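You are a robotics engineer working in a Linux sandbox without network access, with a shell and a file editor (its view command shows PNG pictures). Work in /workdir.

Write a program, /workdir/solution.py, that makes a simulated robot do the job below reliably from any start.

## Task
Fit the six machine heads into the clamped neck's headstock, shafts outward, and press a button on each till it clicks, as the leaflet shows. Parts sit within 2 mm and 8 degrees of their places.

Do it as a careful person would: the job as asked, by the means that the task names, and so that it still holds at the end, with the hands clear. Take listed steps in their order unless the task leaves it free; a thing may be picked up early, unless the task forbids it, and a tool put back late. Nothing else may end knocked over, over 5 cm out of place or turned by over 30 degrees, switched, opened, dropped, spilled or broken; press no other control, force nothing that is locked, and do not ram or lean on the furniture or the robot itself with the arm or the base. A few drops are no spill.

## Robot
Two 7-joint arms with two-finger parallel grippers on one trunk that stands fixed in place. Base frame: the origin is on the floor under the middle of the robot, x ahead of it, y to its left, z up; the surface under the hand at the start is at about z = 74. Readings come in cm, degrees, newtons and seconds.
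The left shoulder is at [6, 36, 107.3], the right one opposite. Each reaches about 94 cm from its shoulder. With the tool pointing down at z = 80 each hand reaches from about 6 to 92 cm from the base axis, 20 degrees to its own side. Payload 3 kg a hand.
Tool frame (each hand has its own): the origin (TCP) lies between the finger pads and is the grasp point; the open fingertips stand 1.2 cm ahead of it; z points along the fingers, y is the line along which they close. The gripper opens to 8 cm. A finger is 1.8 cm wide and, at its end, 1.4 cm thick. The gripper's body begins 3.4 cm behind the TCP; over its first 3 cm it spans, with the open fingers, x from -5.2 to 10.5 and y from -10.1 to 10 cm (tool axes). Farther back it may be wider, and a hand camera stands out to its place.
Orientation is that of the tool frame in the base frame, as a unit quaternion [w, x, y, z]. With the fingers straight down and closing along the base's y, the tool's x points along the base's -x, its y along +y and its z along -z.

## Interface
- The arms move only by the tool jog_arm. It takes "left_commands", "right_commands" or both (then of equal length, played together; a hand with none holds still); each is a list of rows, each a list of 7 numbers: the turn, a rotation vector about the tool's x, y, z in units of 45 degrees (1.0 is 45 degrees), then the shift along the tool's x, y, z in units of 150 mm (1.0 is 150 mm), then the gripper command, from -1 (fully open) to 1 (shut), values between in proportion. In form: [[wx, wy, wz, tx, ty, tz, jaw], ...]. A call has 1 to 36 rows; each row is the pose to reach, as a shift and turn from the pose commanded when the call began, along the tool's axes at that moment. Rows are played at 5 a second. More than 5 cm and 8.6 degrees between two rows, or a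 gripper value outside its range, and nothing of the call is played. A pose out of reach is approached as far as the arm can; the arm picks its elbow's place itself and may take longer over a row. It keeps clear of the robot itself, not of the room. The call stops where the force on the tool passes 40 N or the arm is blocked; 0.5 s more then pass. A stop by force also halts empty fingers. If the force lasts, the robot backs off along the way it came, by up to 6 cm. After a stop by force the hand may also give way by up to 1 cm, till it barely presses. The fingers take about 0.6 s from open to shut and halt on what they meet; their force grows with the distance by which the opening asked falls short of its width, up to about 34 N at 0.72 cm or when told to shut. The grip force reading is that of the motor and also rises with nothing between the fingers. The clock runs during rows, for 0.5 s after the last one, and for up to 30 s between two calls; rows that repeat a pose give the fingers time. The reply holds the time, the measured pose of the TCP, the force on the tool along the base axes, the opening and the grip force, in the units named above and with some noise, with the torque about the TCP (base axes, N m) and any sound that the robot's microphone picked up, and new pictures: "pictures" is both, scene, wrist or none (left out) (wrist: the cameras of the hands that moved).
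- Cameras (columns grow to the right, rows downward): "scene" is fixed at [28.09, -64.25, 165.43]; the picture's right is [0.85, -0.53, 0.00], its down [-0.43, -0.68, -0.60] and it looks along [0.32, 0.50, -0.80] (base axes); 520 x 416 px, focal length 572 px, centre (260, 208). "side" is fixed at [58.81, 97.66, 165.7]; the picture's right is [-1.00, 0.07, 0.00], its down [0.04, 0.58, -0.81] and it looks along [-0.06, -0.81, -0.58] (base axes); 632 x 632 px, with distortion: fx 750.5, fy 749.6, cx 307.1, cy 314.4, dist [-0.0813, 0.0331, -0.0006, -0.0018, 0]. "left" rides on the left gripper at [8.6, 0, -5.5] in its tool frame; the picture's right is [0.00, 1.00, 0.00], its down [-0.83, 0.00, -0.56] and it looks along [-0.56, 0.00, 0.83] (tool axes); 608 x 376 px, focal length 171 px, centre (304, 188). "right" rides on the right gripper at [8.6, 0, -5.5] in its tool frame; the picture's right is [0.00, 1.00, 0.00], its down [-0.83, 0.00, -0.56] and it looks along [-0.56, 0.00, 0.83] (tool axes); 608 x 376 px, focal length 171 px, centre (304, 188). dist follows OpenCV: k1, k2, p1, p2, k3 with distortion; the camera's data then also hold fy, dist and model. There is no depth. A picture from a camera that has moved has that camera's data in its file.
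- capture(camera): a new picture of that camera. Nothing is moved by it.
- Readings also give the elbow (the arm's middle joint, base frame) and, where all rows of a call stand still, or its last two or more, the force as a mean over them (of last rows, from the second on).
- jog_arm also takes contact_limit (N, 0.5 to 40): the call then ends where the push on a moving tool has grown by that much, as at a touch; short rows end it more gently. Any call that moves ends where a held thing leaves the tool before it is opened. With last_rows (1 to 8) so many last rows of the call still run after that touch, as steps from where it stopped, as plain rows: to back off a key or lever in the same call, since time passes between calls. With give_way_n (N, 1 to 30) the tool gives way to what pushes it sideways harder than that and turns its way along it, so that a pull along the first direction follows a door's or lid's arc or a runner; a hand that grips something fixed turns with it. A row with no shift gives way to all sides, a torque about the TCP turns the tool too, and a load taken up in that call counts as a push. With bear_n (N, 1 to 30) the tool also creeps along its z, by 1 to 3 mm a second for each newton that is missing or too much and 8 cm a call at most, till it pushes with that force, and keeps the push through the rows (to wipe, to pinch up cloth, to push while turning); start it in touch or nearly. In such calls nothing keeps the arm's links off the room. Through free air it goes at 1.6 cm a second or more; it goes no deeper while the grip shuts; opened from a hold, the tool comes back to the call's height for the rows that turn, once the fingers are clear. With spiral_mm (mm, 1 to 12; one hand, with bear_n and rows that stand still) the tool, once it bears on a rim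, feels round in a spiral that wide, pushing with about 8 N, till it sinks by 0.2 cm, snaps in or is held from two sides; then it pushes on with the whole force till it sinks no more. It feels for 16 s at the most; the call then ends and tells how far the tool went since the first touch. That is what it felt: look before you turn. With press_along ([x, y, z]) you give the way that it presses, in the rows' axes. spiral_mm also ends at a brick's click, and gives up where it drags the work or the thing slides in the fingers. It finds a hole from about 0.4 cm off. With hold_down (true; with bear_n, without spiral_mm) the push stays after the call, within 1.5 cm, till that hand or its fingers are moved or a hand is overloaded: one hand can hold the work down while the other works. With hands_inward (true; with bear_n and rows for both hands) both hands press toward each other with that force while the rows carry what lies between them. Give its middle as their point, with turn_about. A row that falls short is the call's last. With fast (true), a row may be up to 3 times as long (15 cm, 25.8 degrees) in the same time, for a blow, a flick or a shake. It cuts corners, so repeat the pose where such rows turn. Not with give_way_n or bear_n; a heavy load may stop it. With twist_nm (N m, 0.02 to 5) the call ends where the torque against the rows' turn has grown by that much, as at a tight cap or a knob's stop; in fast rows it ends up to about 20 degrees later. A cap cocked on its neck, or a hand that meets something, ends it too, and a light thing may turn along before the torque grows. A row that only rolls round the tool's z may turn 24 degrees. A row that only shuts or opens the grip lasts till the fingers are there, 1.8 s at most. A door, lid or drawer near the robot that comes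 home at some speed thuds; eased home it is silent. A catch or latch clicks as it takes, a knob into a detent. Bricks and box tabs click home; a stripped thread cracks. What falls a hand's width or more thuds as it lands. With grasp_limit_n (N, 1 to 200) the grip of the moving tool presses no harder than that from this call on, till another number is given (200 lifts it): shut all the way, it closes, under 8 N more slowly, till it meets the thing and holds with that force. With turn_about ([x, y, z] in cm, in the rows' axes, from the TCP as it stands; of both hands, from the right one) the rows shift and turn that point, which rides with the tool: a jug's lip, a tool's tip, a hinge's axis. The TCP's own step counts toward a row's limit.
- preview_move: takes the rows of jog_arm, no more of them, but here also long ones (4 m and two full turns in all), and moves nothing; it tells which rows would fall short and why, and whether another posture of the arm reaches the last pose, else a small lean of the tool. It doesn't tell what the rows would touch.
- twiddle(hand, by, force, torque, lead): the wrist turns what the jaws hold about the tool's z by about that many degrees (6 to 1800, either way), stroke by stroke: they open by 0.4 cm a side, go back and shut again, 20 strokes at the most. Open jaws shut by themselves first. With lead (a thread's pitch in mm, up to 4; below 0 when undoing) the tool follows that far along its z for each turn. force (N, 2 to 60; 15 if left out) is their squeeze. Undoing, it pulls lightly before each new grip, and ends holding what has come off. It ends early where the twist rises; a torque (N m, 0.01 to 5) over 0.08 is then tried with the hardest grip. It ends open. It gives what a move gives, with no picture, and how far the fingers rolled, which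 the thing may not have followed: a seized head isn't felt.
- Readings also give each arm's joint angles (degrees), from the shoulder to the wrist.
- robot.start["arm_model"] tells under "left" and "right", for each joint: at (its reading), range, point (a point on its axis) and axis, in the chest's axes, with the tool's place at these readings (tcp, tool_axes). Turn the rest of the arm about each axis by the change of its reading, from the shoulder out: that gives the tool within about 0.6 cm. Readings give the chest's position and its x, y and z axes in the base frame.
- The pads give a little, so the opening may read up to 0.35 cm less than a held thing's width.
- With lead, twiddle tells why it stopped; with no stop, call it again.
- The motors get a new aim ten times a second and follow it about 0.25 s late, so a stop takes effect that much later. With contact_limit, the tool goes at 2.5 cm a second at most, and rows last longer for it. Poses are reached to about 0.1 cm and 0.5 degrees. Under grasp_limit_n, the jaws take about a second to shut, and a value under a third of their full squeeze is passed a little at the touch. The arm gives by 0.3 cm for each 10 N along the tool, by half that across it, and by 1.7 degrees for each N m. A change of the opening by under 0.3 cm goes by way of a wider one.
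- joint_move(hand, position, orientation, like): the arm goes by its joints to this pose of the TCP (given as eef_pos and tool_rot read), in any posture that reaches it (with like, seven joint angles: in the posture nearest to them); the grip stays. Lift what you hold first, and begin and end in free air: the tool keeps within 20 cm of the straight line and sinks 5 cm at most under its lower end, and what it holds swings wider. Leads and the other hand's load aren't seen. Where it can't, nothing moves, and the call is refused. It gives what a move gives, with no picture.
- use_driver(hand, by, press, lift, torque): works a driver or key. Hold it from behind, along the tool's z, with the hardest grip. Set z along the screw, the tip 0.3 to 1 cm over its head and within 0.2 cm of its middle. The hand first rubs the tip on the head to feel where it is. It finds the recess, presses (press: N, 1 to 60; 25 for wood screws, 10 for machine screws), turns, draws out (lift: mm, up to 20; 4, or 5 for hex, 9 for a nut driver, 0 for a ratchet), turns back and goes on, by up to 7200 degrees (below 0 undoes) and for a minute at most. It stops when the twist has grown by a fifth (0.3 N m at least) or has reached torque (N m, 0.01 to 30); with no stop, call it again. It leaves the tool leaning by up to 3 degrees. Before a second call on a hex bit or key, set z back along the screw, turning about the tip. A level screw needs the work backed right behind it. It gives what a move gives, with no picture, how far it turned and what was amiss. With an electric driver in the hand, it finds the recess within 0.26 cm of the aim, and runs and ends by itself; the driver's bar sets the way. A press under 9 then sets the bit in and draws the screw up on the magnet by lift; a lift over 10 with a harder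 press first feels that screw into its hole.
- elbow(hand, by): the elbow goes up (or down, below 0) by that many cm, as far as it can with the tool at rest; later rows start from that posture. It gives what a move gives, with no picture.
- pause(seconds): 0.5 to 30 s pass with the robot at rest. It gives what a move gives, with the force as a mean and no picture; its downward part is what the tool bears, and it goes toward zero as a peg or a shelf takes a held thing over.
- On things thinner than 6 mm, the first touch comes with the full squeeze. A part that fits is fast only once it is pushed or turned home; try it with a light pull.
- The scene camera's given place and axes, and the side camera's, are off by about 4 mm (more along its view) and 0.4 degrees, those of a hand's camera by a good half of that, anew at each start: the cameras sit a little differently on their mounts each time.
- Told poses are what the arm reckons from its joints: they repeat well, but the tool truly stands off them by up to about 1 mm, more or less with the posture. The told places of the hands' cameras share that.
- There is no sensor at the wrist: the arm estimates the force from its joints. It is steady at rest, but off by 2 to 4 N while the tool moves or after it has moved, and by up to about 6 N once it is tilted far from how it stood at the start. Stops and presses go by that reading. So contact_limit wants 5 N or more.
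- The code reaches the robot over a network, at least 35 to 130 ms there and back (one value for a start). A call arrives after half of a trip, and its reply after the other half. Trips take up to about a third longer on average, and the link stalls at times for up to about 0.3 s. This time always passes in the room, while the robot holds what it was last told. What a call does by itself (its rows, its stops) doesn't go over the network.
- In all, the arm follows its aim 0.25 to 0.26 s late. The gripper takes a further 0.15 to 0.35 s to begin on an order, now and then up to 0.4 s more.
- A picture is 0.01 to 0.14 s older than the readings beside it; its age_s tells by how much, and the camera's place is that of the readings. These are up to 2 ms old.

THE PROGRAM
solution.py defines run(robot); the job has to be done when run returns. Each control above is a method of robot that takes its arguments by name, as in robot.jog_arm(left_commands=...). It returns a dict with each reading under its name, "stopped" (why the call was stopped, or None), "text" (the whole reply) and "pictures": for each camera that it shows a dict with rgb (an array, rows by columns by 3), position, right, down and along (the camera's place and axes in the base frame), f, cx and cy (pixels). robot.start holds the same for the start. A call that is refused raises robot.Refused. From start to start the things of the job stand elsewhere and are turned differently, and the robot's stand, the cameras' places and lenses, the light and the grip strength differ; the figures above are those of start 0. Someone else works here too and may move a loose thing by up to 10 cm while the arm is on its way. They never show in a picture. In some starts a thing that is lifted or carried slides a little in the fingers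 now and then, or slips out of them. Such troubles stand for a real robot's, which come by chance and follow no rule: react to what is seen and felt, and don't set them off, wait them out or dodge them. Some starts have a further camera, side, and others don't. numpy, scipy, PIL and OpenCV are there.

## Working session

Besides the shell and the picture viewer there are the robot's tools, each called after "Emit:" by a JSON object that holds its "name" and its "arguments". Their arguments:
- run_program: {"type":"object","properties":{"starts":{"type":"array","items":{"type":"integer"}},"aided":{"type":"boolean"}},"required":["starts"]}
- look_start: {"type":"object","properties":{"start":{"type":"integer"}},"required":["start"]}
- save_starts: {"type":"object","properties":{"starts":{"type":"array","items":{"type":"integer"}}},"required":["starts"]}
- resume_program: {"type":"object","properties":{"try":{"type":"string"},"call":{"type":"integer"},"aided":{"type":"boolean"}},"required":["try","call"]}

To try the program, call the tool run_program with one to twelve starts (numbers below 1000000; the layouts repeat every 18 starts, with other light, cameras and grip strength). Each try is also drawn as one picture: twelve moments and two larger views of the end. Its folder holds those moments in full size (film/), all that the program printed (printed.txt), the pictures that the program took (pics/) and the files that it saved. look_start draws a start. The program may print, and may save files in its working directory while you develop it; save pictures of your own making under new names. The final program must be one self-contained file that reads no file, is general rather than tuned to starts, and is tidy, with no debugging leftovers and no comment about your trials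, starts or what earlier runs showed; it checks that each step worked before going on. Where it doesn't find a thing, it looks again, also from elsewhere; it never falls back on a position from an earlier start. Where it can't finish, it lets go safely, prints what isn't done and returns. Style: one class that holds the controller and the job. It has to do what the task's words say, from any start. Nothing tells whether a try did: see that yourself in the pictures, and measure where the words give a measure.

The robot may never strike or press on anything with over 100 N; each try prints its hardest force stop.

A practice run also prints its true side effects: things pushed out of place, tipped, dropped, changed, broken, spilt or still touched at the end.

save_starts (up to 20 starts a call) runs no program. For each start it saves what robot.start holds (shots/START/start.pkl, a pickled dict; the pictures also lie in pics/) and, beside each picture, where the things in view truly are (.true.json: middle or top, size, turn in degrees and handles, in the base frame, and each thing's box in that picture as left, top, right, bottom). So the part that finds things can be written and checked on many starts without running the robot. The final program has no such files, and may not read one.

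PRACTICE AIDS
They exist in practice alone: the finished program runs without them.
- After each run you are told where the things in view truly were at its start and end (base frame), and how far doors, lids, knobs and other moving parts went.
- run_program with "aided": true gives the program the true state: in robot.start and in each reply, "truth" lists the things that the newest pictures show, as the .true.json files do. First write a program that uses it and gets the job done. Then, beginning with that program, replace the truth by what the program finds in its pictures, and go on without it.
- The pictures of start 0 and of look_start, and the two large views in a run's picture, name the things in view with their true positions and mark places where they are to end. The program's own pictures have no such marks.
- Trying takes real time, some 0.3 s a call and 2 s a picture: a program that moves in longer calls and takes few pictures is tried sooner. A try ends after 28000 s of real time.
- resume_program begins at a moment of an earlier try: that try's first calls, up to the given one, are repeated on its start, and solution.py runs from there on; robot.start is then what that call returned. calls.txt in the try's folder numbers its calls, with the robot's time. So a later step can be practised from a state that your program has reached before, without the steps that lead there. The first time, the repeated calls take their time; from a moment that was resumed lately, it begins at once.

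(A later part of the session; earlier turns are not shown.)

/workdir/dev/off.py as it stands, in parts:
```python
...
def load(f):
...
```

```bash
cd /workdir && sed -n 740,1010p src/job.py
```

```text
        corners = button.origin + BUTTON_CORNERS @ button.frame.T
        axes = [axis for axis in button.frame.T if abs(axis[2]) < 0.6]
        for axis, skew, pitch, offset in product(axes, (0, 20, -20, 180, 200, 160), range(-28, 50, 7), (0, 0.5, -0.5)):
            frame = upright(np.degrees(np.arctan2(-axis[0], axis[1])) + skew, pitch)
            span = (corners - middle) @ frame[:, 1]
            opening = np.ptp(span) + 0.7
            place = (middle + frame @ (-0.01 * pitch, (span.min() + span.max()) / 2, 0.8)
                     + offset * np.cross(frame[:, 1], Z))
            fingers = place + np.vstack([(FINGER_SKIN + opening / 2 * Y) * (1, side, 1) for side in (1, -1)]) @ frame.T
            body = self.headroom(place + UNDERSIDE @ frame.T, 0.4) - 0.3
            room, ample = (min(self.headroom(fingers, gap) - 0.15, body, 0.5) for gap in (0.1, 0.6))
            place = place - room * Z
            if room > -0.45 and self.slack(place, frame) > -1 and self.clear_of_leaflet(place, frame):
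                merit = (room + 0.5 * (ample > room - 0.1) - 0.008 * abs(pitch) - 0.3 * (skew % 180 > 0) - 0.5 * abs(offset)
                         - abs(axis[2]) - 0.2 * abs(axis @ button.frame[:, 0]))
                options.append((merit, place, frame, opening))
        if not options:
            raise Setback("a button lies where the hand cannot get at it")
        _, place, frame, self.opening = max(options, key=lambda option: option[0])
        above = np.r_[place[:2], max(place[2] + 3, self.centre[2] + 4)]
        self.travel(above, frame)
        if self.move((place + 1.9 * Z, frame, 0.5), contact_limit=9) > 0.4:
            raise Setback("the hand met something on its way down")
        self.pinch(place, frame, (0.5, 2.8))
        self.held = SimpleNamespace(kind=BUTTONS, source=button, origin=(button.origin - self.place) @ self.frame,
                                    frame=self.frame.T @ button.frame)
        self.move((above, frame, 0.8))

    def lay_flat(self):
        """Sets the held button down on the emptied drilled block, and tips it over if it stands."""
        block = self.blocks["head"]
        clearing, along = block.origin - 0.5 * block.frame[:, 0], block.frame[:, 1]
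        thin = self.held.frame[:, 1]
        frame = block.frame @ upright((np.degrees(np.arctan2(thin[0], thin[1])) + 90) % 180 - 90)
        corners = (self.held.origin + BUTTON_CORNERS @ self.held.frame.T) @ frame.T
        place = clearing - (corners.min(0) + corners.max(0)) / 2 * (1, 1, 0) + max(0.1 - corners[:, 2].min(), 1.45) * Z
        heading = frame @ self.held.frame[:, 0]
        self.travel(place + 2.5 * Z, frame)
        self.move((place, frame, 0.3), contact_limit=6)
        self.set_fingers(self.reply["left_opening"] + 1.5)
        self.shift(2.5 * Z)
        self.opening = 0
        self.move(*[(clearing + ahead * along + (FINGER_TIP + height) * Z, block.frame, step)
                    for ahead, height, step in ((-3.2, 3.0, 1.0), (-3.2, 1.8, 0.6), (-0.4, 1.8, 0.3), (-0.4, 3.0, 0.6))])
        frame = upright(np.degrees(np.arctan2(heading[1], heading[0])))
        origin = clearing + 0.7 * along + frame @ (-FLAT_BUTTONS.middle, 0, FLAT_BUTTONS.lift)
        self.stock["button"].insert(0, part_at(FLAT_BUTTONS, origin, frame))
        self.examined = []

    # ------------------------------------------------------------------ heads

    def head_in_hand(self):
        """Measures how the head lies in the fingers now: it may have turned, tipped or slid down."""
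        origin, frame = self.place + self.frame @ self.held.origin, self.frame @ self.held.frame
        head = self.fit_turned([self.look()], HEAD, origin - 0.3 * frame[:, 2], frame, (-24, -12, 0, 12, 24),
                               (0.25, 0, 0.8, 0, 12, 8), SHAFT_HEIGHT * Z, pull=0.05 * np.r_[X, 0, 0, 0])
        if head.score > 0.25:
            self.held.origin, self.held.frame = (head.origin - self.place) @ self.frame, self.frame.T @ head.frame

    def head_in_seat(self, seat):
        """Looks at a seat from above, and again from aside if that shows nothing; the head in it, or None."""
        for _ in range(2):
            head = self.fit_turned([self.look()], HEAD_TOP, seat.origin, seat.frame, (-30, -15, 0, 15, 30),
                                   (0.6, 0.3, 0, 0, 0, 9), tries=800)
            if head.score > 0.35:
                return head
            self.shift(self.neck @ (0, 4, 1.5), 2.0)
        return None

    def insert_head(self, seat):
        """Brings the held head down into its hole and lets go; tries beside it if the post meets the wood."""
        self.travel(*self.hand_for(self.held, seat.origin + (POST_LENGTH + 1.6) * Z, seat.frame))
        for shift in (0, 0.25, -0.25, 0.5, -0.5):
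            self.head_in_hand()
            aim = seat.origin + shift * seat.frame[:, 0]
            self.settle(*self.hand_for(self.held, aim + (POST_LENGTH + 0.4) * Z, seat.frame), 0.08)
            place, frame = self.hand_for(self.held, aim + 0.1 * Z, seat.frame)
            place[2] = max(place[2], aim[2] + 0.15 + self.finger_drop(frame, HEADS.release))
            self.move((place, frame, 0.25), contact_limit=8)
            if self.place[2] - place[2] < 1.2:
                return self.let_go(3.0)
            self.shift(1.5 * Z)
        raise Setback("the post does not enter the hole")

    def true_head(self, seat):
        """Checks that the head is down and points straight out, and turns it till it does."""
        for _ in range(4):
            head = self.head_in_seat(seat)
            seat.head = head is not None
            if head is None:
                self.lost_at = seat.origin
                raise Setback("no head is seen in the hole")
            yaw = angles(seat.frame.T @ head.frame)[0]
            if abs(yaw) < 1.5 and norm(head.origin - seat.origin) < 0.25:
                return
            place, frame, _ = self.grasp_pose(part_at(HEADS, seat.origin, seat.frame), seat)
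            frame = upright(np.clip(yaw, -10, 10)) @ frame
            self.pinch(place, frame, HEADS.widths)
            self.move((place, upright(-yaw) @ frame, 0.4))
            self.set_fingers(HEADS.release)
            self.shift(3.0 * Z)

    def fit_head(self, seat):
        if not seat.head:
            if not self.fetch(HEADS, seat):
                return
            self.insert_head(seat)
        self.true_head(seat)

    # ------------------------------------------------------------------ buttons

    def threading_pose(self, hold, mouth, frame):
        """The hand's pose with the bore's mouth at this point; the hand may roll about the shaft."""
        return self.lean(lambda _, roll: self.hand_for(hold, mouth, frame @ upright(0, 0, roll)), (0,), range(-20, 21, 2))

    def mouth_in_hand(self, view):
        """Where the held button's mouth is now: the button may have slid down in the fingers."""
        expected, up = self.place + self.frame @ self.held.origin, self.frame[:, 2]
        button = self.fit([view], self.held.kind.solids, expected - 0.3 * up, self.frame @ self.held.frame,
                          (0.3, 0.15, 0.6, 0, 6, 0), BUTTON_MIDDLE * X, pull=0.1 * np.r_[X, 0, 0, 0])
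        slide = (expected - button.origin) @ up
        if slide > 0.22:
            self.held.origin, expected = self.held.origin - slide * Z, expected - slide * up
        return self.nearest_in_line(view, button.origin, expected)

    def thread_button(self, seat):
        """Slides the held button most of the way on to the shaft and lets go."""
        along = seat.frame[:, 0]
        tip = seat.origin + seat.frame @ (SHAFT_END, 0, SHAFT_HEIGHT)
        place, frame, _ = self.threading_pose(self.held, tip + 0.6 * along, seat.frame)
        self.travel(place + 2.5 * Z, frame)
        if self.move((place, frame, 0.5), contact_limit=8) > 0.4:
            raise Setback("something is in the way in front of the shaft")
        for lift in (0, 0.1, -0.1, 0.2, -0.2, 0.3, -0.3):
            self.settle(place, frame, 0.15)
            view = self.look()
            head = self.fit([view], HEAD_TOP, seat.origin, seat.frame, (0.3, 0.2, 0, 0, 0, 7))
            if head.score < 0.38:
                seat.head, self.lost_at = False, seat.origin
                raise Setback("the head is not seen in its place")
            aim = self.nearest_in_line(view, head.origin + head.frame @ (SHAFT_END, 0, SHAFT_HEIGHT), tip)
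            touch = self.place + aim - self.mouth_in_hand(view) + lift * Z
            self.settle(touch + 0.25 * along, frame, 0.04)
            self.move((touch - 0.82 * along, frame, 0.1), contact_limit=5)
            if (touch - self.place) @ along > 0.5:
                seat.threaded = True
                if self.clicked:
                    self.shift(0.25 * along, 0.1)
                return self.let_go(2.2)
            self.shift(0.7 * along, 0.3)
            place = self.hand_for(self.held, tip + 0.6 * along, frame @ self.held.frame)[0]
        raise Setback("the button does not go on to the shaft")

    def level_button(self, seat):
        """Rolls the loose button flat with the shut fingertips."""
        middle = seat.origin + seat.frame @ (SHAFT_STOP + 0.3 + BUTTON_MIDDLE, 0, SHAFT_HEIGHT + 0.25)

        def pose(pitch, _):
            frame = seat.frame @ upright(0, pitch)
            return middle + frame @ (FINGER_SIDE * (pitch < 0), 0, FINGER_TIP), frame

        place, frame, _ = self.lean(pose, range(0, -22, -3))
        across = self.neck[:, 1]
        self.opening = 0
        self.travel(place + 2.3 * across + 1.5 * Z, frame)
        self.move(*[(place + side * across + height * Z, frame, step) for side, height, step in
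                    ((2.3, 0.5, 0.4), (1.4, 0.5, 0.3), (0.8, 0.35, 0.15), (0.4, 0.25, 0.15), (0, 0.15, 0.15),
                     (0, -0.05, 0.08), (0, -0.05, 1.0), (0, 0.8, 0.3))])

    def pressing_pose(self, seat):
        """The hand's pose with its shut fingers against the back of a button that is home."""
        back = seat.origin + seat.frame @ (SHAFT_STOP + BUTTON_LENGTH, 0, SHAFT_HEIGHT + 0.3)

        def pose(pitch, roll):
            frame = seat.frame @ upright(0, pitch, roll)
            return back + frame @ (FINGER_SIDE, 0, FINGER_TIP - 0.8), frame

        return self.lean(pose, range(0, -22, -3), range(-20, 21, 2))[:2]

    def inspect_button(self, seat):
        """Looks at a shaft from over its end, and from aside if need be.

        Gives how far its button is from the middle line and from level.
        """
        place, frame = self.pressing_pose(seat)
        self.opening = 0
        for offset in ((1.0, 0, 1.2), (0.5, 2.5, 2.0), (0.5, -2.5, 2.0)):
            self.travel(place + seat.frame @ offset, frame, over=1.0)
            view = self.look()
            head = self.fit([view], HEAD_TOP[:-1], seat.origin, seat.frame, (0.3, 0.2, 0, 0, 0, 8))
            home = head.origin + head.frame @ (SHAFT_STOP, 0, SHAFT_HEIGHT)
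            button = max((self.fit([view], BUTTON[:2], home + 0.3 * head.frame[:, 0], head.frame @ upright(0, 0, roll),
                                   (0.5, 0.08, 0.08, 16, 4, 4), tries=800) for roll in range(0, 180, 30)),
                         key=lambda found: found.merit)
            if button.score > 0.38:
                middle = (button.origin + BUTTON_MIDDLE * button.frame[:, 0] - seat.origin) @ seat.frame
                return SimpleNamespace(aside=middle[1], roll=angles(button.frame)[2] % 180 - 90)
        seat.threaded = seat.button = False
        self.lost_at = seat.origin + 5 * seat.frame[:, 0]
        raise Setback("the button is not on the shaft")

    def push_button(self, seat, depth, sideways=0.0):
        """Presses on the button's back, and may drag it sideways."""
        along, across, _ = seat.frame.T
        place, frame = self.pressing_pose(seat)
        self.travel(place + along, frame)
        self.settle(place + 0.7 * along, frame, 0.08)
        self.move((place - depth * along, frame, 0.12), (place - depth * along + sideways * across, frame, 0.06),
                  contact_limit=25)
        self.move((place + along, frame, 0.4), contact_limit=25)

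    def fit_button(self, seat):
        """Sees to it that the seat's button is on, level and clicked home, and that it points straight out."""
        if not seat.head:
            self.fit_head(seat)
        self.clicked, depth = seat.button, 0.15
        if not seat.threaded:
            if not seat.head or not self.fetch(BUTTONS, seat):
                return
            self.thread_button(seat)
            self.level_button(seat)
        for tolerance in np.linspace(0.12 if seat.button else 0.07, 0.15, 8):
            button = self.inspect_button(seat)
            if abs(button.roll) > 10:
                self.level_button(seat)
            elif not self.clicked:
                self.push_button(seat, depth)
                depth = min(depth + 0.1, 0.35)
            elif abs(button.aside) > tolerance:
                self.push_button(seat, 0.12, -1.2 * button.aside)  # the head has play in its hole and swings along
            else:
                return
            seat.button = self.clicked
        raise Setback("the button does not sit straight" if self.clicked else "the button did not click")

    # ------------------------------------------------------------------ the job

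    def attempt(self, step, seat):
        """Repeats a step till it works, or till there have been too many setbacks at this seat."""
        while len(seat.setbacks) < 7:
            try:
                return step(seat)
            except Setback as setback:
                seat.setbacks.append(setback)
                print(f"{seat.name}: {setback}")
                with suppress(Setback):
                    self.shift(np.clip(self.centre[2] + CRUISE - self.place[2], 0, 4) * Z, contact_limit=20)

    def run(self):
        try:
            self.move((np.array([24.0, -46.0, 113.0]), upright(0), 4.0), hand="right")
            self.find_headstock()
            self.survey(HEADS)
            self.survey(BUTTONS)
            for step in (self.fit_head, self.fit_button, self.fit_button):  # the last round checks the work
                for seat in self.seats:
                    self.attempt(step, seat)
            if self.held:
                self.put_back()
            self.travel(self.centre + self.neck @ (-15, 15, 25), self.neck)
        except Setback as setback:
            print(f"Stopped: {setback}.")
        undone = [f"the {name} at {seat.name}" for seat in self.seats for name in ("head", "button")
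                  if not getattr(seat, name) or len(seat.setbacks) == 7]
        print("All six heads and buttons are fitted." if self.seats and not undone else
              f"Not done: {', '.join(undone) or 'all heads and buttons'}.")


def run(robot):
    MachineHeadJob(robot).run()
```

```bash
cd /workdir && ls; ls dev runs | head -80; cat dev/hooks.py; cat dev/build.sh dev/log.sh dev/full.sh
```

```text
dev
pics
runs
shots
solution.py
src
start0
view
dev:
ba.py
base.py
bh.py
blk.py
bs.py
build.sh
e1.py
e2.py
e3.py
e4.py
e5.py
e6.py
ed.py
exp1.py
exp2.py
exp3.py
exp4.py
fm.py
full.sh
geo.py
gf.py
hooks.py
job_ctx4.py
lay.py
log.sh
mont.py
off.py
rec.sh
rect.py
slips.py
sv.py
sv2.py
sz.py
t.py
v0.py
vis.py

runs:
002_start0
003_start0
004_start0
005_start0
006_start0
007_start0
008_start0
009_start0
009_start1
009_start2
009_start3
010_start10
010_start11
010_start12
010_start13
010_start14
010_start15
010_start4
010_start5
010_start6
010_start7
010_start8
010_start9
011_start0
012_start0
013_start1
014_start0
014_start1
014_start11
014_start12
015_start11
015_start12
015_start17
015_start6
016_start10
016_start13
016_start14
016_start15
016_start16
016_start2
016_start3


# ======================= dev hooks =======================
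import pickle as _pk, sys as _sys, time as _time, traceback as _tb
np.set_printoptions(precision=2, suppress=True, linewidth=200)
class Dev(MachineHeadJob):
    n = 0; truth = None; calls = 0; quiet = False; scores = []
    def take(self, reply):
        if reply.get('truth'): self.truth = reply['truth']
        return super().take(reply)
    def who(self):
        f = _sys._getframe(2); names = []
        while f and len(names) < 2:
            if f.f_code.co_name not in ('move', 'jog', 'look', 'w', '<genexpr>', 'fit', 'fit_turned'): names.append(f.f_code.co_name)
            f = f.f_back
        return '<'.join(names)
    def jog(self, rows, hand='left', **limits):
        try: super().jog(rows, hand, **limits)
        finally:
            self.calls += 1
            r = self.reply
            extra = [l for l in r['text'].split('\n') if l and not l.startswith(('left_', 'right_', 'chest', 't:', 'left joints', 'right joints'))]
            print(f"  j{self.calls} t{r['t']:.0f} {self.who()} n{len(rows)}", self.place, angles(self.frame).round(1), 'F', np.round(r.get('left_mean force', r['left_force']), 1), 'op', r['left_opening'], r['stopped'] or '', extra or '')
            w = self.who()
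            if any(k in w for k in ('thread_button', 'level_button', 'push_button')) and getattr(self, 'seat', None): print('      true', w.split('<')[0], self.near(self.seat, 'button'))
    def move(self, *stops, **kw):
        e = super().move(*stops, **kw)
        if kw.get('hand', 'left') == 'left': print('      miss', self.place - stops[-1][0])
        return e
    def look(self):
        cap = self.robot.capture; box = {}
        class R:
            Refused = self.robot.Refused
            def capture(_, **kw): box['r'] = cap(**kw); return box['r']
        real, self.robot = self.robot, R()
        try: v = super().look()
        finally: self.robot = real
        self.calls += 1
        if box['r'].get('truth'): self.truth = box['r']['truth']
        self.n += 1; v.name = f'v{self.n:03d}_{self.who().split("<")[0]}'
        d = {k: x for k, x in vars(v).items() if k not in ('edges', 'sharp', 'wide', 'rgb')}
        d.update(known=[(p.kind.name, p.kind is FLAT_BUTTONS, p.origin, p.frame) for p in self.known_parts()], blocks={k: (b.origin, b.frame) for k, b in self.blocks.items()}, rgb=v.rgb.astype(np.uint8), truth=self.truth, held=self.held and SimpleNamespace(origin=self.held.origin, frame=self.held.frame, flat=self.held.kind is FLAT_BUTTONS), centre_=self.centre, neck=self.neck, mount=self.mount)
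        _pk.dump(d, open(v.name + '.pkl', 'wb')); print('  LOOK', v.name, 'call', self.calls)
        return v
    def versus(self, solids, f):
        head = any(solids[0] is s for s in HEAD)
        if not self.truth: return ''
        c = f.origin + f.frame @ ((.89, 0, -.63) if head else (1.1, 0, 0))
        ts = [t for t in self.truth if ('head' if head else 'button') in t['name']]
        if not ts: return ''
        t = min(ts, key=lambda t: norm(t['centre'] - c))
        return f"| est-true {(c - t['centre']) @ upright(angles(f.frame)[0])} yaw {(angles(f.frame)[0] - t['yaw'] - 90 + 90) % 180 - 90:.0f} tilt {t['tilt']} span {t['foot_top_z'][1] - t['foot_top_z'][0]:.1f}"
    def fit(self, view, solids, *a, **k):
        f = super().fit(view, solids, *a, **k)
        if self.quiet:
            if k.get('stages') == 1 or f.merit > self.best.merit or a[2][0] < self.best.sp: self.best = f; f.sp = a[2][0]
        elif solids[0] is BUTTON[0] and len(solids) == 2: self.scores.append(round(float(f.score), 2))
        elif _sys._getframe(1).f_code.co_name != '<genexpr>': print('  FIT', self.who(), f'{f.score:.2f}', f.change, self.versus(solids, f))
        return f
    def fit_turned(self, view, solids, *a, **k):
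        f = super().fit_turned(view, solids, *a, **k)
        if len(view) == 2 and len(a[2]) == 2: print('  FLIP', [round(float(super(Dev, self).fit_turned(view, solids, a[0], a[1], (y,), *a[3:], **k).merit), 2) for y in a[2]])
        print('  FITT', self.who(), f'{f.score:.2f}', f.change, angles(f.frame).round(1), self.versus(solids, f))
        return f
    def inspect_button(self, seat):
        self.scores = []
        try: b = super().inspect_button(seat)
        except Setback: print('  SHAFT none', self.scores); raise
        print('  SHAFT', seat.name, [max(self.scores[i:i + 6]) for i in range(0, len(self.scores), 6)], b and {k: round(float(x), 2) for k, x in vars(b).items()}, self.near(seat, 'button')); return b
    def near(self, seat, name):
        ts = [t for t in self.truth or [] if name in t['name'] and norm(t['centre'] - seat.origin - seat.frame[:, 0] * (3.4 if name == 'button' else .9)) < 2.5]
        return [((t['centre'] - seat.origin) @ seat.frame, t['yaw'], t['tilt'], t['foot_top_z']) for t in ts]
    def hole_pattern(self, *a, **k):
        r = super().hole_pattern(*a, **k); print('HOLES', r); return r
    def adjust(self, *a):
        r = super().adjust(*a); print('NECK', r[0][:4], r[0][4:7], np.degrees(r[0][7:10]), r[0][10:], round(r[1], 2)); return r
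    def sightings(self, *a):
        r = super().sightings(*a); print('SIGHT', [p.round(1).tolist() for p in r]); return r
    def survey(self, kind, *a):
        super().survey(kind, *a); b = self.blocks[kind.name]
        print('SURVEY', kind.name, 'block', b.origin, round(angles(b.frame)[0]), [p.origin[:2].round(1).tolist() for p in self.stock[kind.name]])
    def examine(self, kind, spot):
        print('EXAMINE', kind.name, (spot - self.centre) @ self.neck, 'call', self.calls); self.quiet = True
        try: r = super().examine(kind, spot)
        finally: self.quiet = False
        f = self.best; print('  STRAYFIT', r is not None, f'{f.score:.2f}', (f.origin - self.centre) @ self.neck, angles(f.frame).round(), self.versus(kind.solids, f)); return r
    def seize(self, b):
        super().seize(b); print('  SEIZED', angles(self.frame).round(), self.reply['left_opening'])
    def attempt(self, step, seat, *a, **k):
        self.seat = seat; print('STEP', step.__name__, seat.name, 'call', self.calls); return super().attempt(step, seat, *a, **k)
def run(robot):
    job = Dev(robot)
    try: job.run()
    except Exception: print('CRASH', _tb.format_exc())
    print('END', [(int(s.head), int(s.button)) for s in job.seats], 't', job.reply['t'], 'cpu', round(_time.process_time()))
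    print('\n' * 3000)
cd /workdir; cat src/job.py dev/hooks.py > solution.py; python3 -c "import solution"; rm -rf __pycache__
# compact log: sh dev/log.sh run [pattern]
grep -v '^$' /workdir/runs/$1/printed.txt | grep -v '^  j\|^      miss\|LOOK' | grep -v '^      true' | cut -c1-190
# joined log between two patterns: sh dev/full.sh run from to
grep -v '^$' /workdir/runs/$1/printed.txt | sed -n "/$2/,/$3/p" | awk '/^      (miss|true)/{printf " %s", $0; next}{printf "\n%s", $0}' | sed 's/  */ /g; s/array//g; s/left hand out of reach, approached as far as the arm can/OOR/' | cut -c1-${4:-230}
```

```bash
cd /workdir && cat dev/blk.py; cat dev/off.py; ls runs | tail -22; grep -h '^NECK' runs/*/printed.txt | cut -c1-120; python3 dev/blk.py 'runs/021_start3'
```

```text
import pickle,glob,sys,numpy as np
for d in sorted(glob.glob('/workdir/runs/'+sys.argv[1])):
    out={}
    for f in sorted(glob.glob(d+'/v*.pkl')):
        for t in pickle.load(open(f,'rb'))['truth'] or []:
            if 'block' in t['name'] or 'leaflet' in t['name']:
                p=np.r_[t['centre'][:2],t['yaw']]; k=t['name'][:7]
                if k in out and (np.linalg.norm((p-out[k][0])[:2])>.25 or abs(p[2]-out[k][0][2])>1.5): out[k][1].append((f.split('/')[-1][:4],(p-out[k][0]).round(1).tolist()))
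                out.setdefault(k,[p,[]])[0]=p
    print(d[-11:],{k:v[1] for k,v in out.items() if v[1]})
"""offline helpers for the pkl views of dev/hooks.py"""
import sys, pickle, glob, importlib.util
import numpy as np, cv2
sys.path.insert(0,'/workdir/src')
sys.dont_write_bytecode=True
from job import *
np.set_printoptions(precision=2, suppress=True, linewidth=200)
def load(f):
    d=pickle.load(open(f,'rb'))
    J=MachineHeadJob.__new__(MachineHeadJob)
    J.place,J.frame,J.mount,J.centre,J.neck,J.held=d['place'],d['frame'],d['mount'],d['centre_'],d['neck'],d['held']
    J.stock={"head":[],"button":[]}; J.seats=[]; J.overviews=[]; J.blocks={k:part_at(HEADS if k=="head" else BUTTONS,*b) for k,b in d.get("blocks",{}).items()}
    J.known_parts=lambda:[part_at(HEADS if n=="head" else FLAT_BUTTONS if fl else BUTTONS,o,fr) for n,fl,o,fr in d.get("known",[])]
    J.reply={'left_opening':d['opening']}; J.shoulder=np.array([6,36,107.3]); J.opening=d['opening']
    eye,axes=d['told']
    pic=dict(rgb=d['rgb'],f=d['f'],cx=d['centre'][0]+.5,cy=d['centre'][1]+.5,position=eye,right=axes[:,0],down=axes[:,1],along=axes[:,2])
    J.robot=SimpleNamespace(capture=lambda **k:{'pictures':{'left':pic}})
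    v=J.look(); v.truth=d['truth']; v.name=f.split('/')[-2][-8:]+'/'+f.split('/')[-1][:-4]
    if J.centre is not None:
        J.seats=[SimpleNamespace(name=str(k),origin=J.centre+J.neck@h,frame=J.neck@upright(0 if h[0]>0 else 180)) for k,h in enumerate(HOLES)]
    return J,v
def seat_near(J): return min(J.seats,key=lambda s:norm(s.origin+3*s.frame[:,0]-J.place))
def draw(J,v,items,at,half=45,s=4,txt=''):
    c=J.project(v,np.asarray(at,float)).round().astype(int); x0,y0=c-half
    im=cv2.warpAffine(v.rgb,np.array([[s,0,-x0*s+(s-1)/2],[0,s,-y0*s+(s-1)/2]],float),(2*half*s,2*half*s),flags=cv2.INTER_CUBIC).clip(0,255).astype(np.uint8)
    T=lambda uv:((uv-(x0,y0))*s+(s-1)/2).round().astype(np.int32)
    for solids,f,*fl in items:
        for u in T(J.project(v,f.origin+J.outline(v,solids,f.origin,f.frame,fl[0] if fl else 0)[0]@f.frame.T)): cv2.circle(im,tuple(map(int,u)),1,(0,255,255),-1)
    for k,t in enumerate((v.name+'\n'+txt).split('\n')): cv2.putText(im,t,(3,12+13*k),0,.42,(255,255,0),1)
    return im
def sheet(ims,cols,out='/workdir/view/a.png'):
    ims=ims+[0*ims[0]]*(-len(ims)%cols)
    cv2.imwrite(out,np.vstack([np.hstack(ims[i:i+cols]) for i in range(0,len(ims),cols)])[...,::-1])
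def tnear(v,name,p,r=3):
    return [t for t in v.truth or [] if name in t['name'] and norm(np.array(t['centre'])-p)<r]
016_start15
016_start16
016_start2
016_start3
016_start4
016_start5
016_start7
016_start8
016_start9
017_start1
017_start13
017_start2
017_start3
017_start7
017_start8
018_start0
019_start11
019_start4
020_start1
020_start3
021_start1
021_start3
NECK [65.72  3.02 80.22  0.34] [ 0.05  0.1  -0.27] [-0.04  0.02 -0.34] [0.49] 0.12
NECK [60.8  -6.99 80.24 -0.17] [ 0.02  0.02 -0.12] [0.24 0.09 0.33] [0.48] 0.15
NECK [65.71  3.02 80.24  0.13] [ 0.11  0.18 -0.29] [ 0.16 -0.22 -0.18] [0.49] 0.11
NECK [ 65.66 -11.98  80.15   0.13] [ 0.   -0.03 -0.03] [-0.29 -0.11  0.1 ] [0.46] 0.26
NECK [65.68 -6.95 80.22  0.2 ] [0.09 0.09 0.21] [ 0.05  0.16 -0.14] [0.47] 0.18
NECK [ 65.66 -11.97  80.13   0.21] [ 0.01 -0.04 -0.03] [-0.24 -0.12  0.04] [0.46] 0.26
NECK [65.68 -6.95 80.21  0.36] [0.05 0.07 0.22] [ 0.01  0.33 -0.23] [0.47] 0.17
NECK [ 60.7  -12.05  80.23  -0.11] [-0.33  0.05 -0.09] [0.03 0.45 0.26] [0.49] 0.12
NECK [ 60.74 -16.93  80.26   0.22] [-0.35  0.23 -0.25] [ 0.17 -0.02 -0.34] [0.49] 0.1
NECK [60.7  -7.05 80.26 -0.14] [ 0.24  0.07 -0.47] [ 0.22 -0.26  0.06] [0.47] 0.18
NECK [60.69 -7.04 80.21  0.32] [-0.09 -0.03 -0.16] [ 0.05  0.17 -0.31] [0.49] 0.12
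NECK [65.67 -7.02 80.14  0.06] [-0.06 -0.05  0.26] [-0.27  0.14  0.19] [0.45] 0.31
NECK [60.7  -2.05 80.17  0.07] [-0.06 -0.09 -0.25] [-0.09  0.43  0.12] [0.47] 0.16
NECK [60.75 -6.89 80.18  0.54] [-0.04 -0.14 -0.07] [ 0.2   0.22 -0.23] [0.46] 0.21
NECK [ 60.71 -12.01  80.22  -0.14] [0.36 0.29 0.07] [-0.22 -0.23 -0.01] [0.48] 0.14
NECK [65.76 -6.97 80.27  0.11] [ 0.01 -0.25  0.02] [-0.    0.06 -0.32] [0.47] 0.18
NECK [65.77 -2.01 80.29  0.03] [ 0.02 -0.01  0.1 ] [-0.1  -0.14  0.01] [0.45] 0.28
NECK [65.71 -1.96 80.16 -0.21] [ 0.03 -0.22 -0.02] [0.05 0.2  0.25] [0.47] 0.21
NECK [60.71 -6.95 80.32  0.27] [ 0.06 -0.05  0.01] [-0.12  0.04 -0.49] [0.47] 0.19
NECK [65.7  -1.95 80.25  0.28] [0.14 0.09 0.08] [ 0.1   0.1  -0.26] [0.48] 0.16
NECK [70.67 -2.01 80.23  0.28] [-0.14  0.    0.18] [-0.05  0.1  -0.24] [0.47] 0.2
NECK [65.71  3.03 80.26  0.27] [ 0.04  0.18 -0.31] [ 0.15  0.07 -0.23] [0.49] 0.12
NECK [60.7  -7.03 80.23  0.39] [-0.06  0.01 -0.17] [ 0.1   0.08 -0.39] [0.49] 0.12
NECK [ 60.71 -12.01  80.21  -0.11] [0.35 0.25 0.09] [-0.39 -0.19 -0.04] [0.48] 0.14
NECK [65.75 -6.96 80.28  0.13] [-0.   -0.24 -0.02] [ 0.05  0.1  -0.38] [0.47] 0.17
NECK [60.7  -6.95 80.27  0.35] [ 0.07 -0.06  0.04] [-0.11  0.06 -0.57] [0.47] 0.19
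NECK [65.71 -1.95 80.26  0.13] [0.11 0.12 0.07] [ 0.2   0.16 -0.11] [0.48] 0.18
NECK [ 65.66 -11.97  80.15   0.19] [ 0.03 -0.02 -0.03] [-0.2  -0.21  0.03] [0.46] 0.27
NECK [65.77 -2.01 80.32 -0.01] [0.01 0.03 0.09] [-0.   -0.1   0.03] [0.45] 0.28
NECK [65.73  3.01 80.26  0.31] [ 0.06  0.16 -0.27] [ 0.06  0.01 -0.28] [0.49] 0.13
NECK [65.75 -6.97 80.27 -0.32] [ 0.08 -0.24 -0.  ] [ 0.05 -0.28 -0.07] [0.47] 0.19
NECK [65.72  3.06 80.31  0.83] [-0.07  0.18 -0.35] [ 0.05  0.6  -0.61] [0.49] 0.14
NECK [65.76 -6.97 80.26 -0.01] [ 0.02 -0.25  0.02] [ 0.02  0.02 -0.25] [0.47] 0.19
```

```bash
cd /workdir && ls runs/021_start1 | head -30; ls runs/016_start4 | sed 's/v[0-9]*_//' | sort | uniq -c; python3 - <<'E'
import pickle,glob
d=pickle.load(open(sorted(glob.glob('/workdir/runs/021_start1/v*inspect*'))[-1],'rb'))
for t in d['truth']: print(t)
E
grep SHAFT runs/021_start1/printed.txt | cut -c1-200 | tail -22; du -sh runs; df -h /workdir | tail -1
```

```text
calls.txt
film
film.png
pics
printed.txt
solution.py
v001_find_headstock.pkl
v002_find_headstock.pkl
v003_find_headstock.pkl
v004_find_headstock.pkl
v005_find_headstock.pkl
v006_find_headstock.pkl
v007_sightings.pkl
v008_sightings.pkl
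v009_sightings.pkl
v010_sightings.pkl
v011_close_look.pkl
v012_close_look.pkl
v013_head_in_hand.pkl
v014_head_in_seat.pkl
v015_close_look.pkl
v016_close_look.pkl
v017_head_in_hand.pkl
v018_head_in_seat.pkl
v019_head_in_seat.pkl
v020_close_look.pkl
v021_close_look.pkl
v022_head_in_hand.pkl
v023_head_in_seat.pkl
v024_close_look.pkl
     14 button_on_shaft.pkl
      1 calls.txt
     24 close_look.pkl
      1 film
      1 film.png
      6 find_headstock.pkl
      6 head_in_hand.pkl
      7 head_in_seat.pkl
      1 pics
      1 printed.txt
      4 sightings.pkl
      1 solution.py
     11 thread_button.pkl
{'name': 'machine head', 'centre': [68.9, 7.1, 79.6], 'size': [1.9, 4.0, 5.0], 'yaw': -88.0, 'tilt': 90, 'foot_top_z': [77.6, 81.6]}
{'name': 'machine head', 'centre': [68.9, -0.9, 79.6], 'size': [1.9, 4.0, 5.0], 'yaw': -87.0, 'tilt': 90, 'foot_top_z': [77.6, 81.6]}
{'name': 'machine head', 'centre': [68.9, 3.1, 79.6], 'size': [1.9, 4.0, 5.0], 'yaw': -88.0, 'tilt': 90, 'foot_top_z': [77.6, 81.6]}
{'name': 'machine head', 'centre': [62.5, 7.0, 79.6], 'size': [1.9, 4.0, 5.0], 'yaw': 90.0, 'tilt': 90, 'foot_top_z': [77.6, 81.6]}
{'name': 'machine head', 'centre': [62.5, -1.0, 79.6], 'size': [1.9, 4.0, 5.0], 'yaw': 91.0, 'tilt': 90, 'foot_top_z': [77.6, 81.6]}
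{'name': 'machine head', 'centre': [62.5, 3.0, 79.6], 'size': [1.9, 4.0, 5.0], 'yaw': 91.0, 'tilt': 90, 'foot_top_z': [77.6, 81.6]}
{'name': 'tuning button', 'centre': [71.4, 3.1, 80.9], 'size': [2.2, 0.8, 2.2], 'yaw': 92.0, 'tilt': 90, 'foot_top_z': [80.5, 81.4]}
{'name': 'tuning button', 'centre': [71.4, -0.8, 80.9], 'size': [2.2, 0.8, 2.2], 'yaw': 93.0, 'tilt': 90, 'foot_top_z': [80.5, 81.4]}
{'name': 'tuning button', 'centre': [71.4, 7.2, 80.9], 'size': [2.2, 0.8, 2.2], 'yaw': -88.0, 'tilt': 90, 'foot_top_z': [80.5, 81.4]}
{'name': 'tuning button', 'centre': [60.0, 3.0, 80.9], 'size': [2.2, 0.8, 2.2], 'yaw': -89.0, 'tilt': 90, 'foot_top_z': [80.5, 81.4]}
{'name': 'tuning button', 'centre': [60.0, -1.1, 80.9], 'size': [2.2, 0.8, 2.2], 'yaw': -89.0, 'tilt': 90, 'foot_top_z': [80.5, 81.4]}
{'name': 'tuning button', 'centre': [60.0, 7.0, 80.9], 'size': [2.2, 0.8, 2.2], 'yaw': -90.0, 'tilt': 90, 'foot_top_z': [80.5, 81.4]}
{'name': 'drilled walnut block', 'centre': [51.5, 24.6, 75.6], 'size': [16.0, 14.0, 3.2], 'yaw': -106.0, 'tilt': 0, 'foot_top_z': [74.0, 77.2]}
{'name': 'grooved walnut block', 'centre': [68.2, 24.7, 74.9], 'size': [16.0, 9.0, 1.8], 'yaw': -99.0, 'tilt': 0, 'foot_top_z': [74.0, 75.8]}
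{'name': 'leaflet', 'centre': [93.1, -6.7, 87.3], 'size': [42.0, 19.3, 26.5], 'yaw': -84.0, 'tilt': 0, 'foot_top_z': [74.0, 100.5]}
  SHAFT far hole 2 [0.57] {'aside': -0.02, 'roll': 0.81} [(array([ 3.38, -0.04,  0.59]), 91.0, 90, [80.5, 81.4])]
  SHAFT far hole 3 [0.58] {'aside': -0.28, 'roll': -1.26} [(array([ 3.74, -0.24,  0.59]), -92.0, 90, [80.5, 81.3])]
  SHAFT far hole 3 [0.59] {'aside': -0.22, 'roll': 1.53} [(array([ 3.44, -0.14,  0.59]), -91.0, 90, [80.5, 81.4])]
  SHAFT far hole 3 [0.61] {'aside': 0.0, 'roll': 1.87} [(array([3.44, 0.06, 0.59]), -88.0, 90, [80.5, 81.4])]
  SHAFT near hole 1 [0.59] {'aside': -0.11, 'roll': 0.12} [(array([ 3.68, -0.03,  0.59]), -91.0, 91, [80.5, 81.3])]
  SHAFT near hole 1 [0.66] {'aside': -0.13, 'roll': 0.59} [(array([ 3.47, -0.13,  0.59]), -91.0, 90, [80.5, 81.4])]
  SHAFT near hole 1 [0.63] {'aside': -0.04, 'roll': 1.21} [(array([ 3.48, -0.03,  0.59]), -90.0, 90, [80.5, 81.4])]
  SHAFT near hole 2 [0.58] {'aside': 0.06, 'roll': 2.25} [(array([3.62, 0.07, 0.59]), -89.0, 90, [80.5, 81.3])]
  SHAFT near hole 2 [0.56] {'aside': 0.08, 'roll': 0.84} [(array([3.42, 0.07, 0.59]), -88.0, 90, [80.5, 81.4])]
  SHAFT near hole 2 [0.59] {'aside': 0.05, 'roll': 0.06} [(array([3.42, 0.07, 0.59]), -89.0, 90, [80.5, 81.4])]
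  SHAFT near hole 3 [0.63] {'aside': -0.0, 'roll': 2.01} [(array([ 3.66, -0.03,  0.59]), -90.0, 90, [80.5, 81.3])]
  SHAFT near hole 3 [0.6] {'aside': -0.01, 'roll': 0.21} [(array([ 3.36, -0.03,  0.59]), -90.0, 90, [80.5, 81.4])]
  SHAFT far hole 1 [0.53] {'aside': -0.47, 'roll': -2.82} [(array([ 3.32, -0.44,  0.59]), 86.0, 90, [80.5, 81.4])]
  SHAFT far hole 1 [0.55] {'aside': 0.02, 'roll': -1.25} [(array([3.33, 0.06, 0.59]), 93.0, 90, [80.5, 81.4])]
  SHAFT far hole 2 [0.58] {'aside': -0.49, 'roll': -3.68} [(array([ 3.38, -0.44,  0.59]), 86.0, 90, [80.5, 81.4])]
  SHAFT far hole 2 [0.6] {'aside': -0.02, 'roll': -0.29} [(array([ 3.38, -0.04,  0.59]), 92.0, 90, [80.5, 81.4])]
  SHAFT far hole 3 [0.63] {'aside': 0.03, 'roll': 2.29} [(array([3.44, 0.06, 0.59]), -88.0, 90, [80.5, 81.4])]
  SHAFT near hole 1 [0.64] {'aside': 0.23, 'roll': 2.22} [(array([3.48, 0.27, 0.59]), -86.0, 90, [80.5, 81.4])]
  SHAFT near hole 1 [0.64] {'aside': 0.04, 'roll': 1.6} [(array([3.48, 0.07, 0.59]), -89.0, 90, [80.5, 81.4])]
  SHAFT near hole 2 [0.56] {'aside': 0.26, 'roll': -1.01} [(array([3.42, 0.27, 0.59]), -86.0, 90, [80.5, 81.4])]
  SHAFT near hole 2 [0.56] {'aside': 0.0, 'roll': 1.58} [(array([ 3.42, -0.03,  0.59]), -89.0, 90, [80.5, 81.4])]
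  SHAFT near hole 3 [0.55] {'aside': -0.01, 'roll': 0.86} [(array([ 3.36, -0.03,  0.59]), -90.0, 90, [80.5, 81.4])]
4.0G	runs
/dev/vda        252G  5.4G   76G   7% /
```

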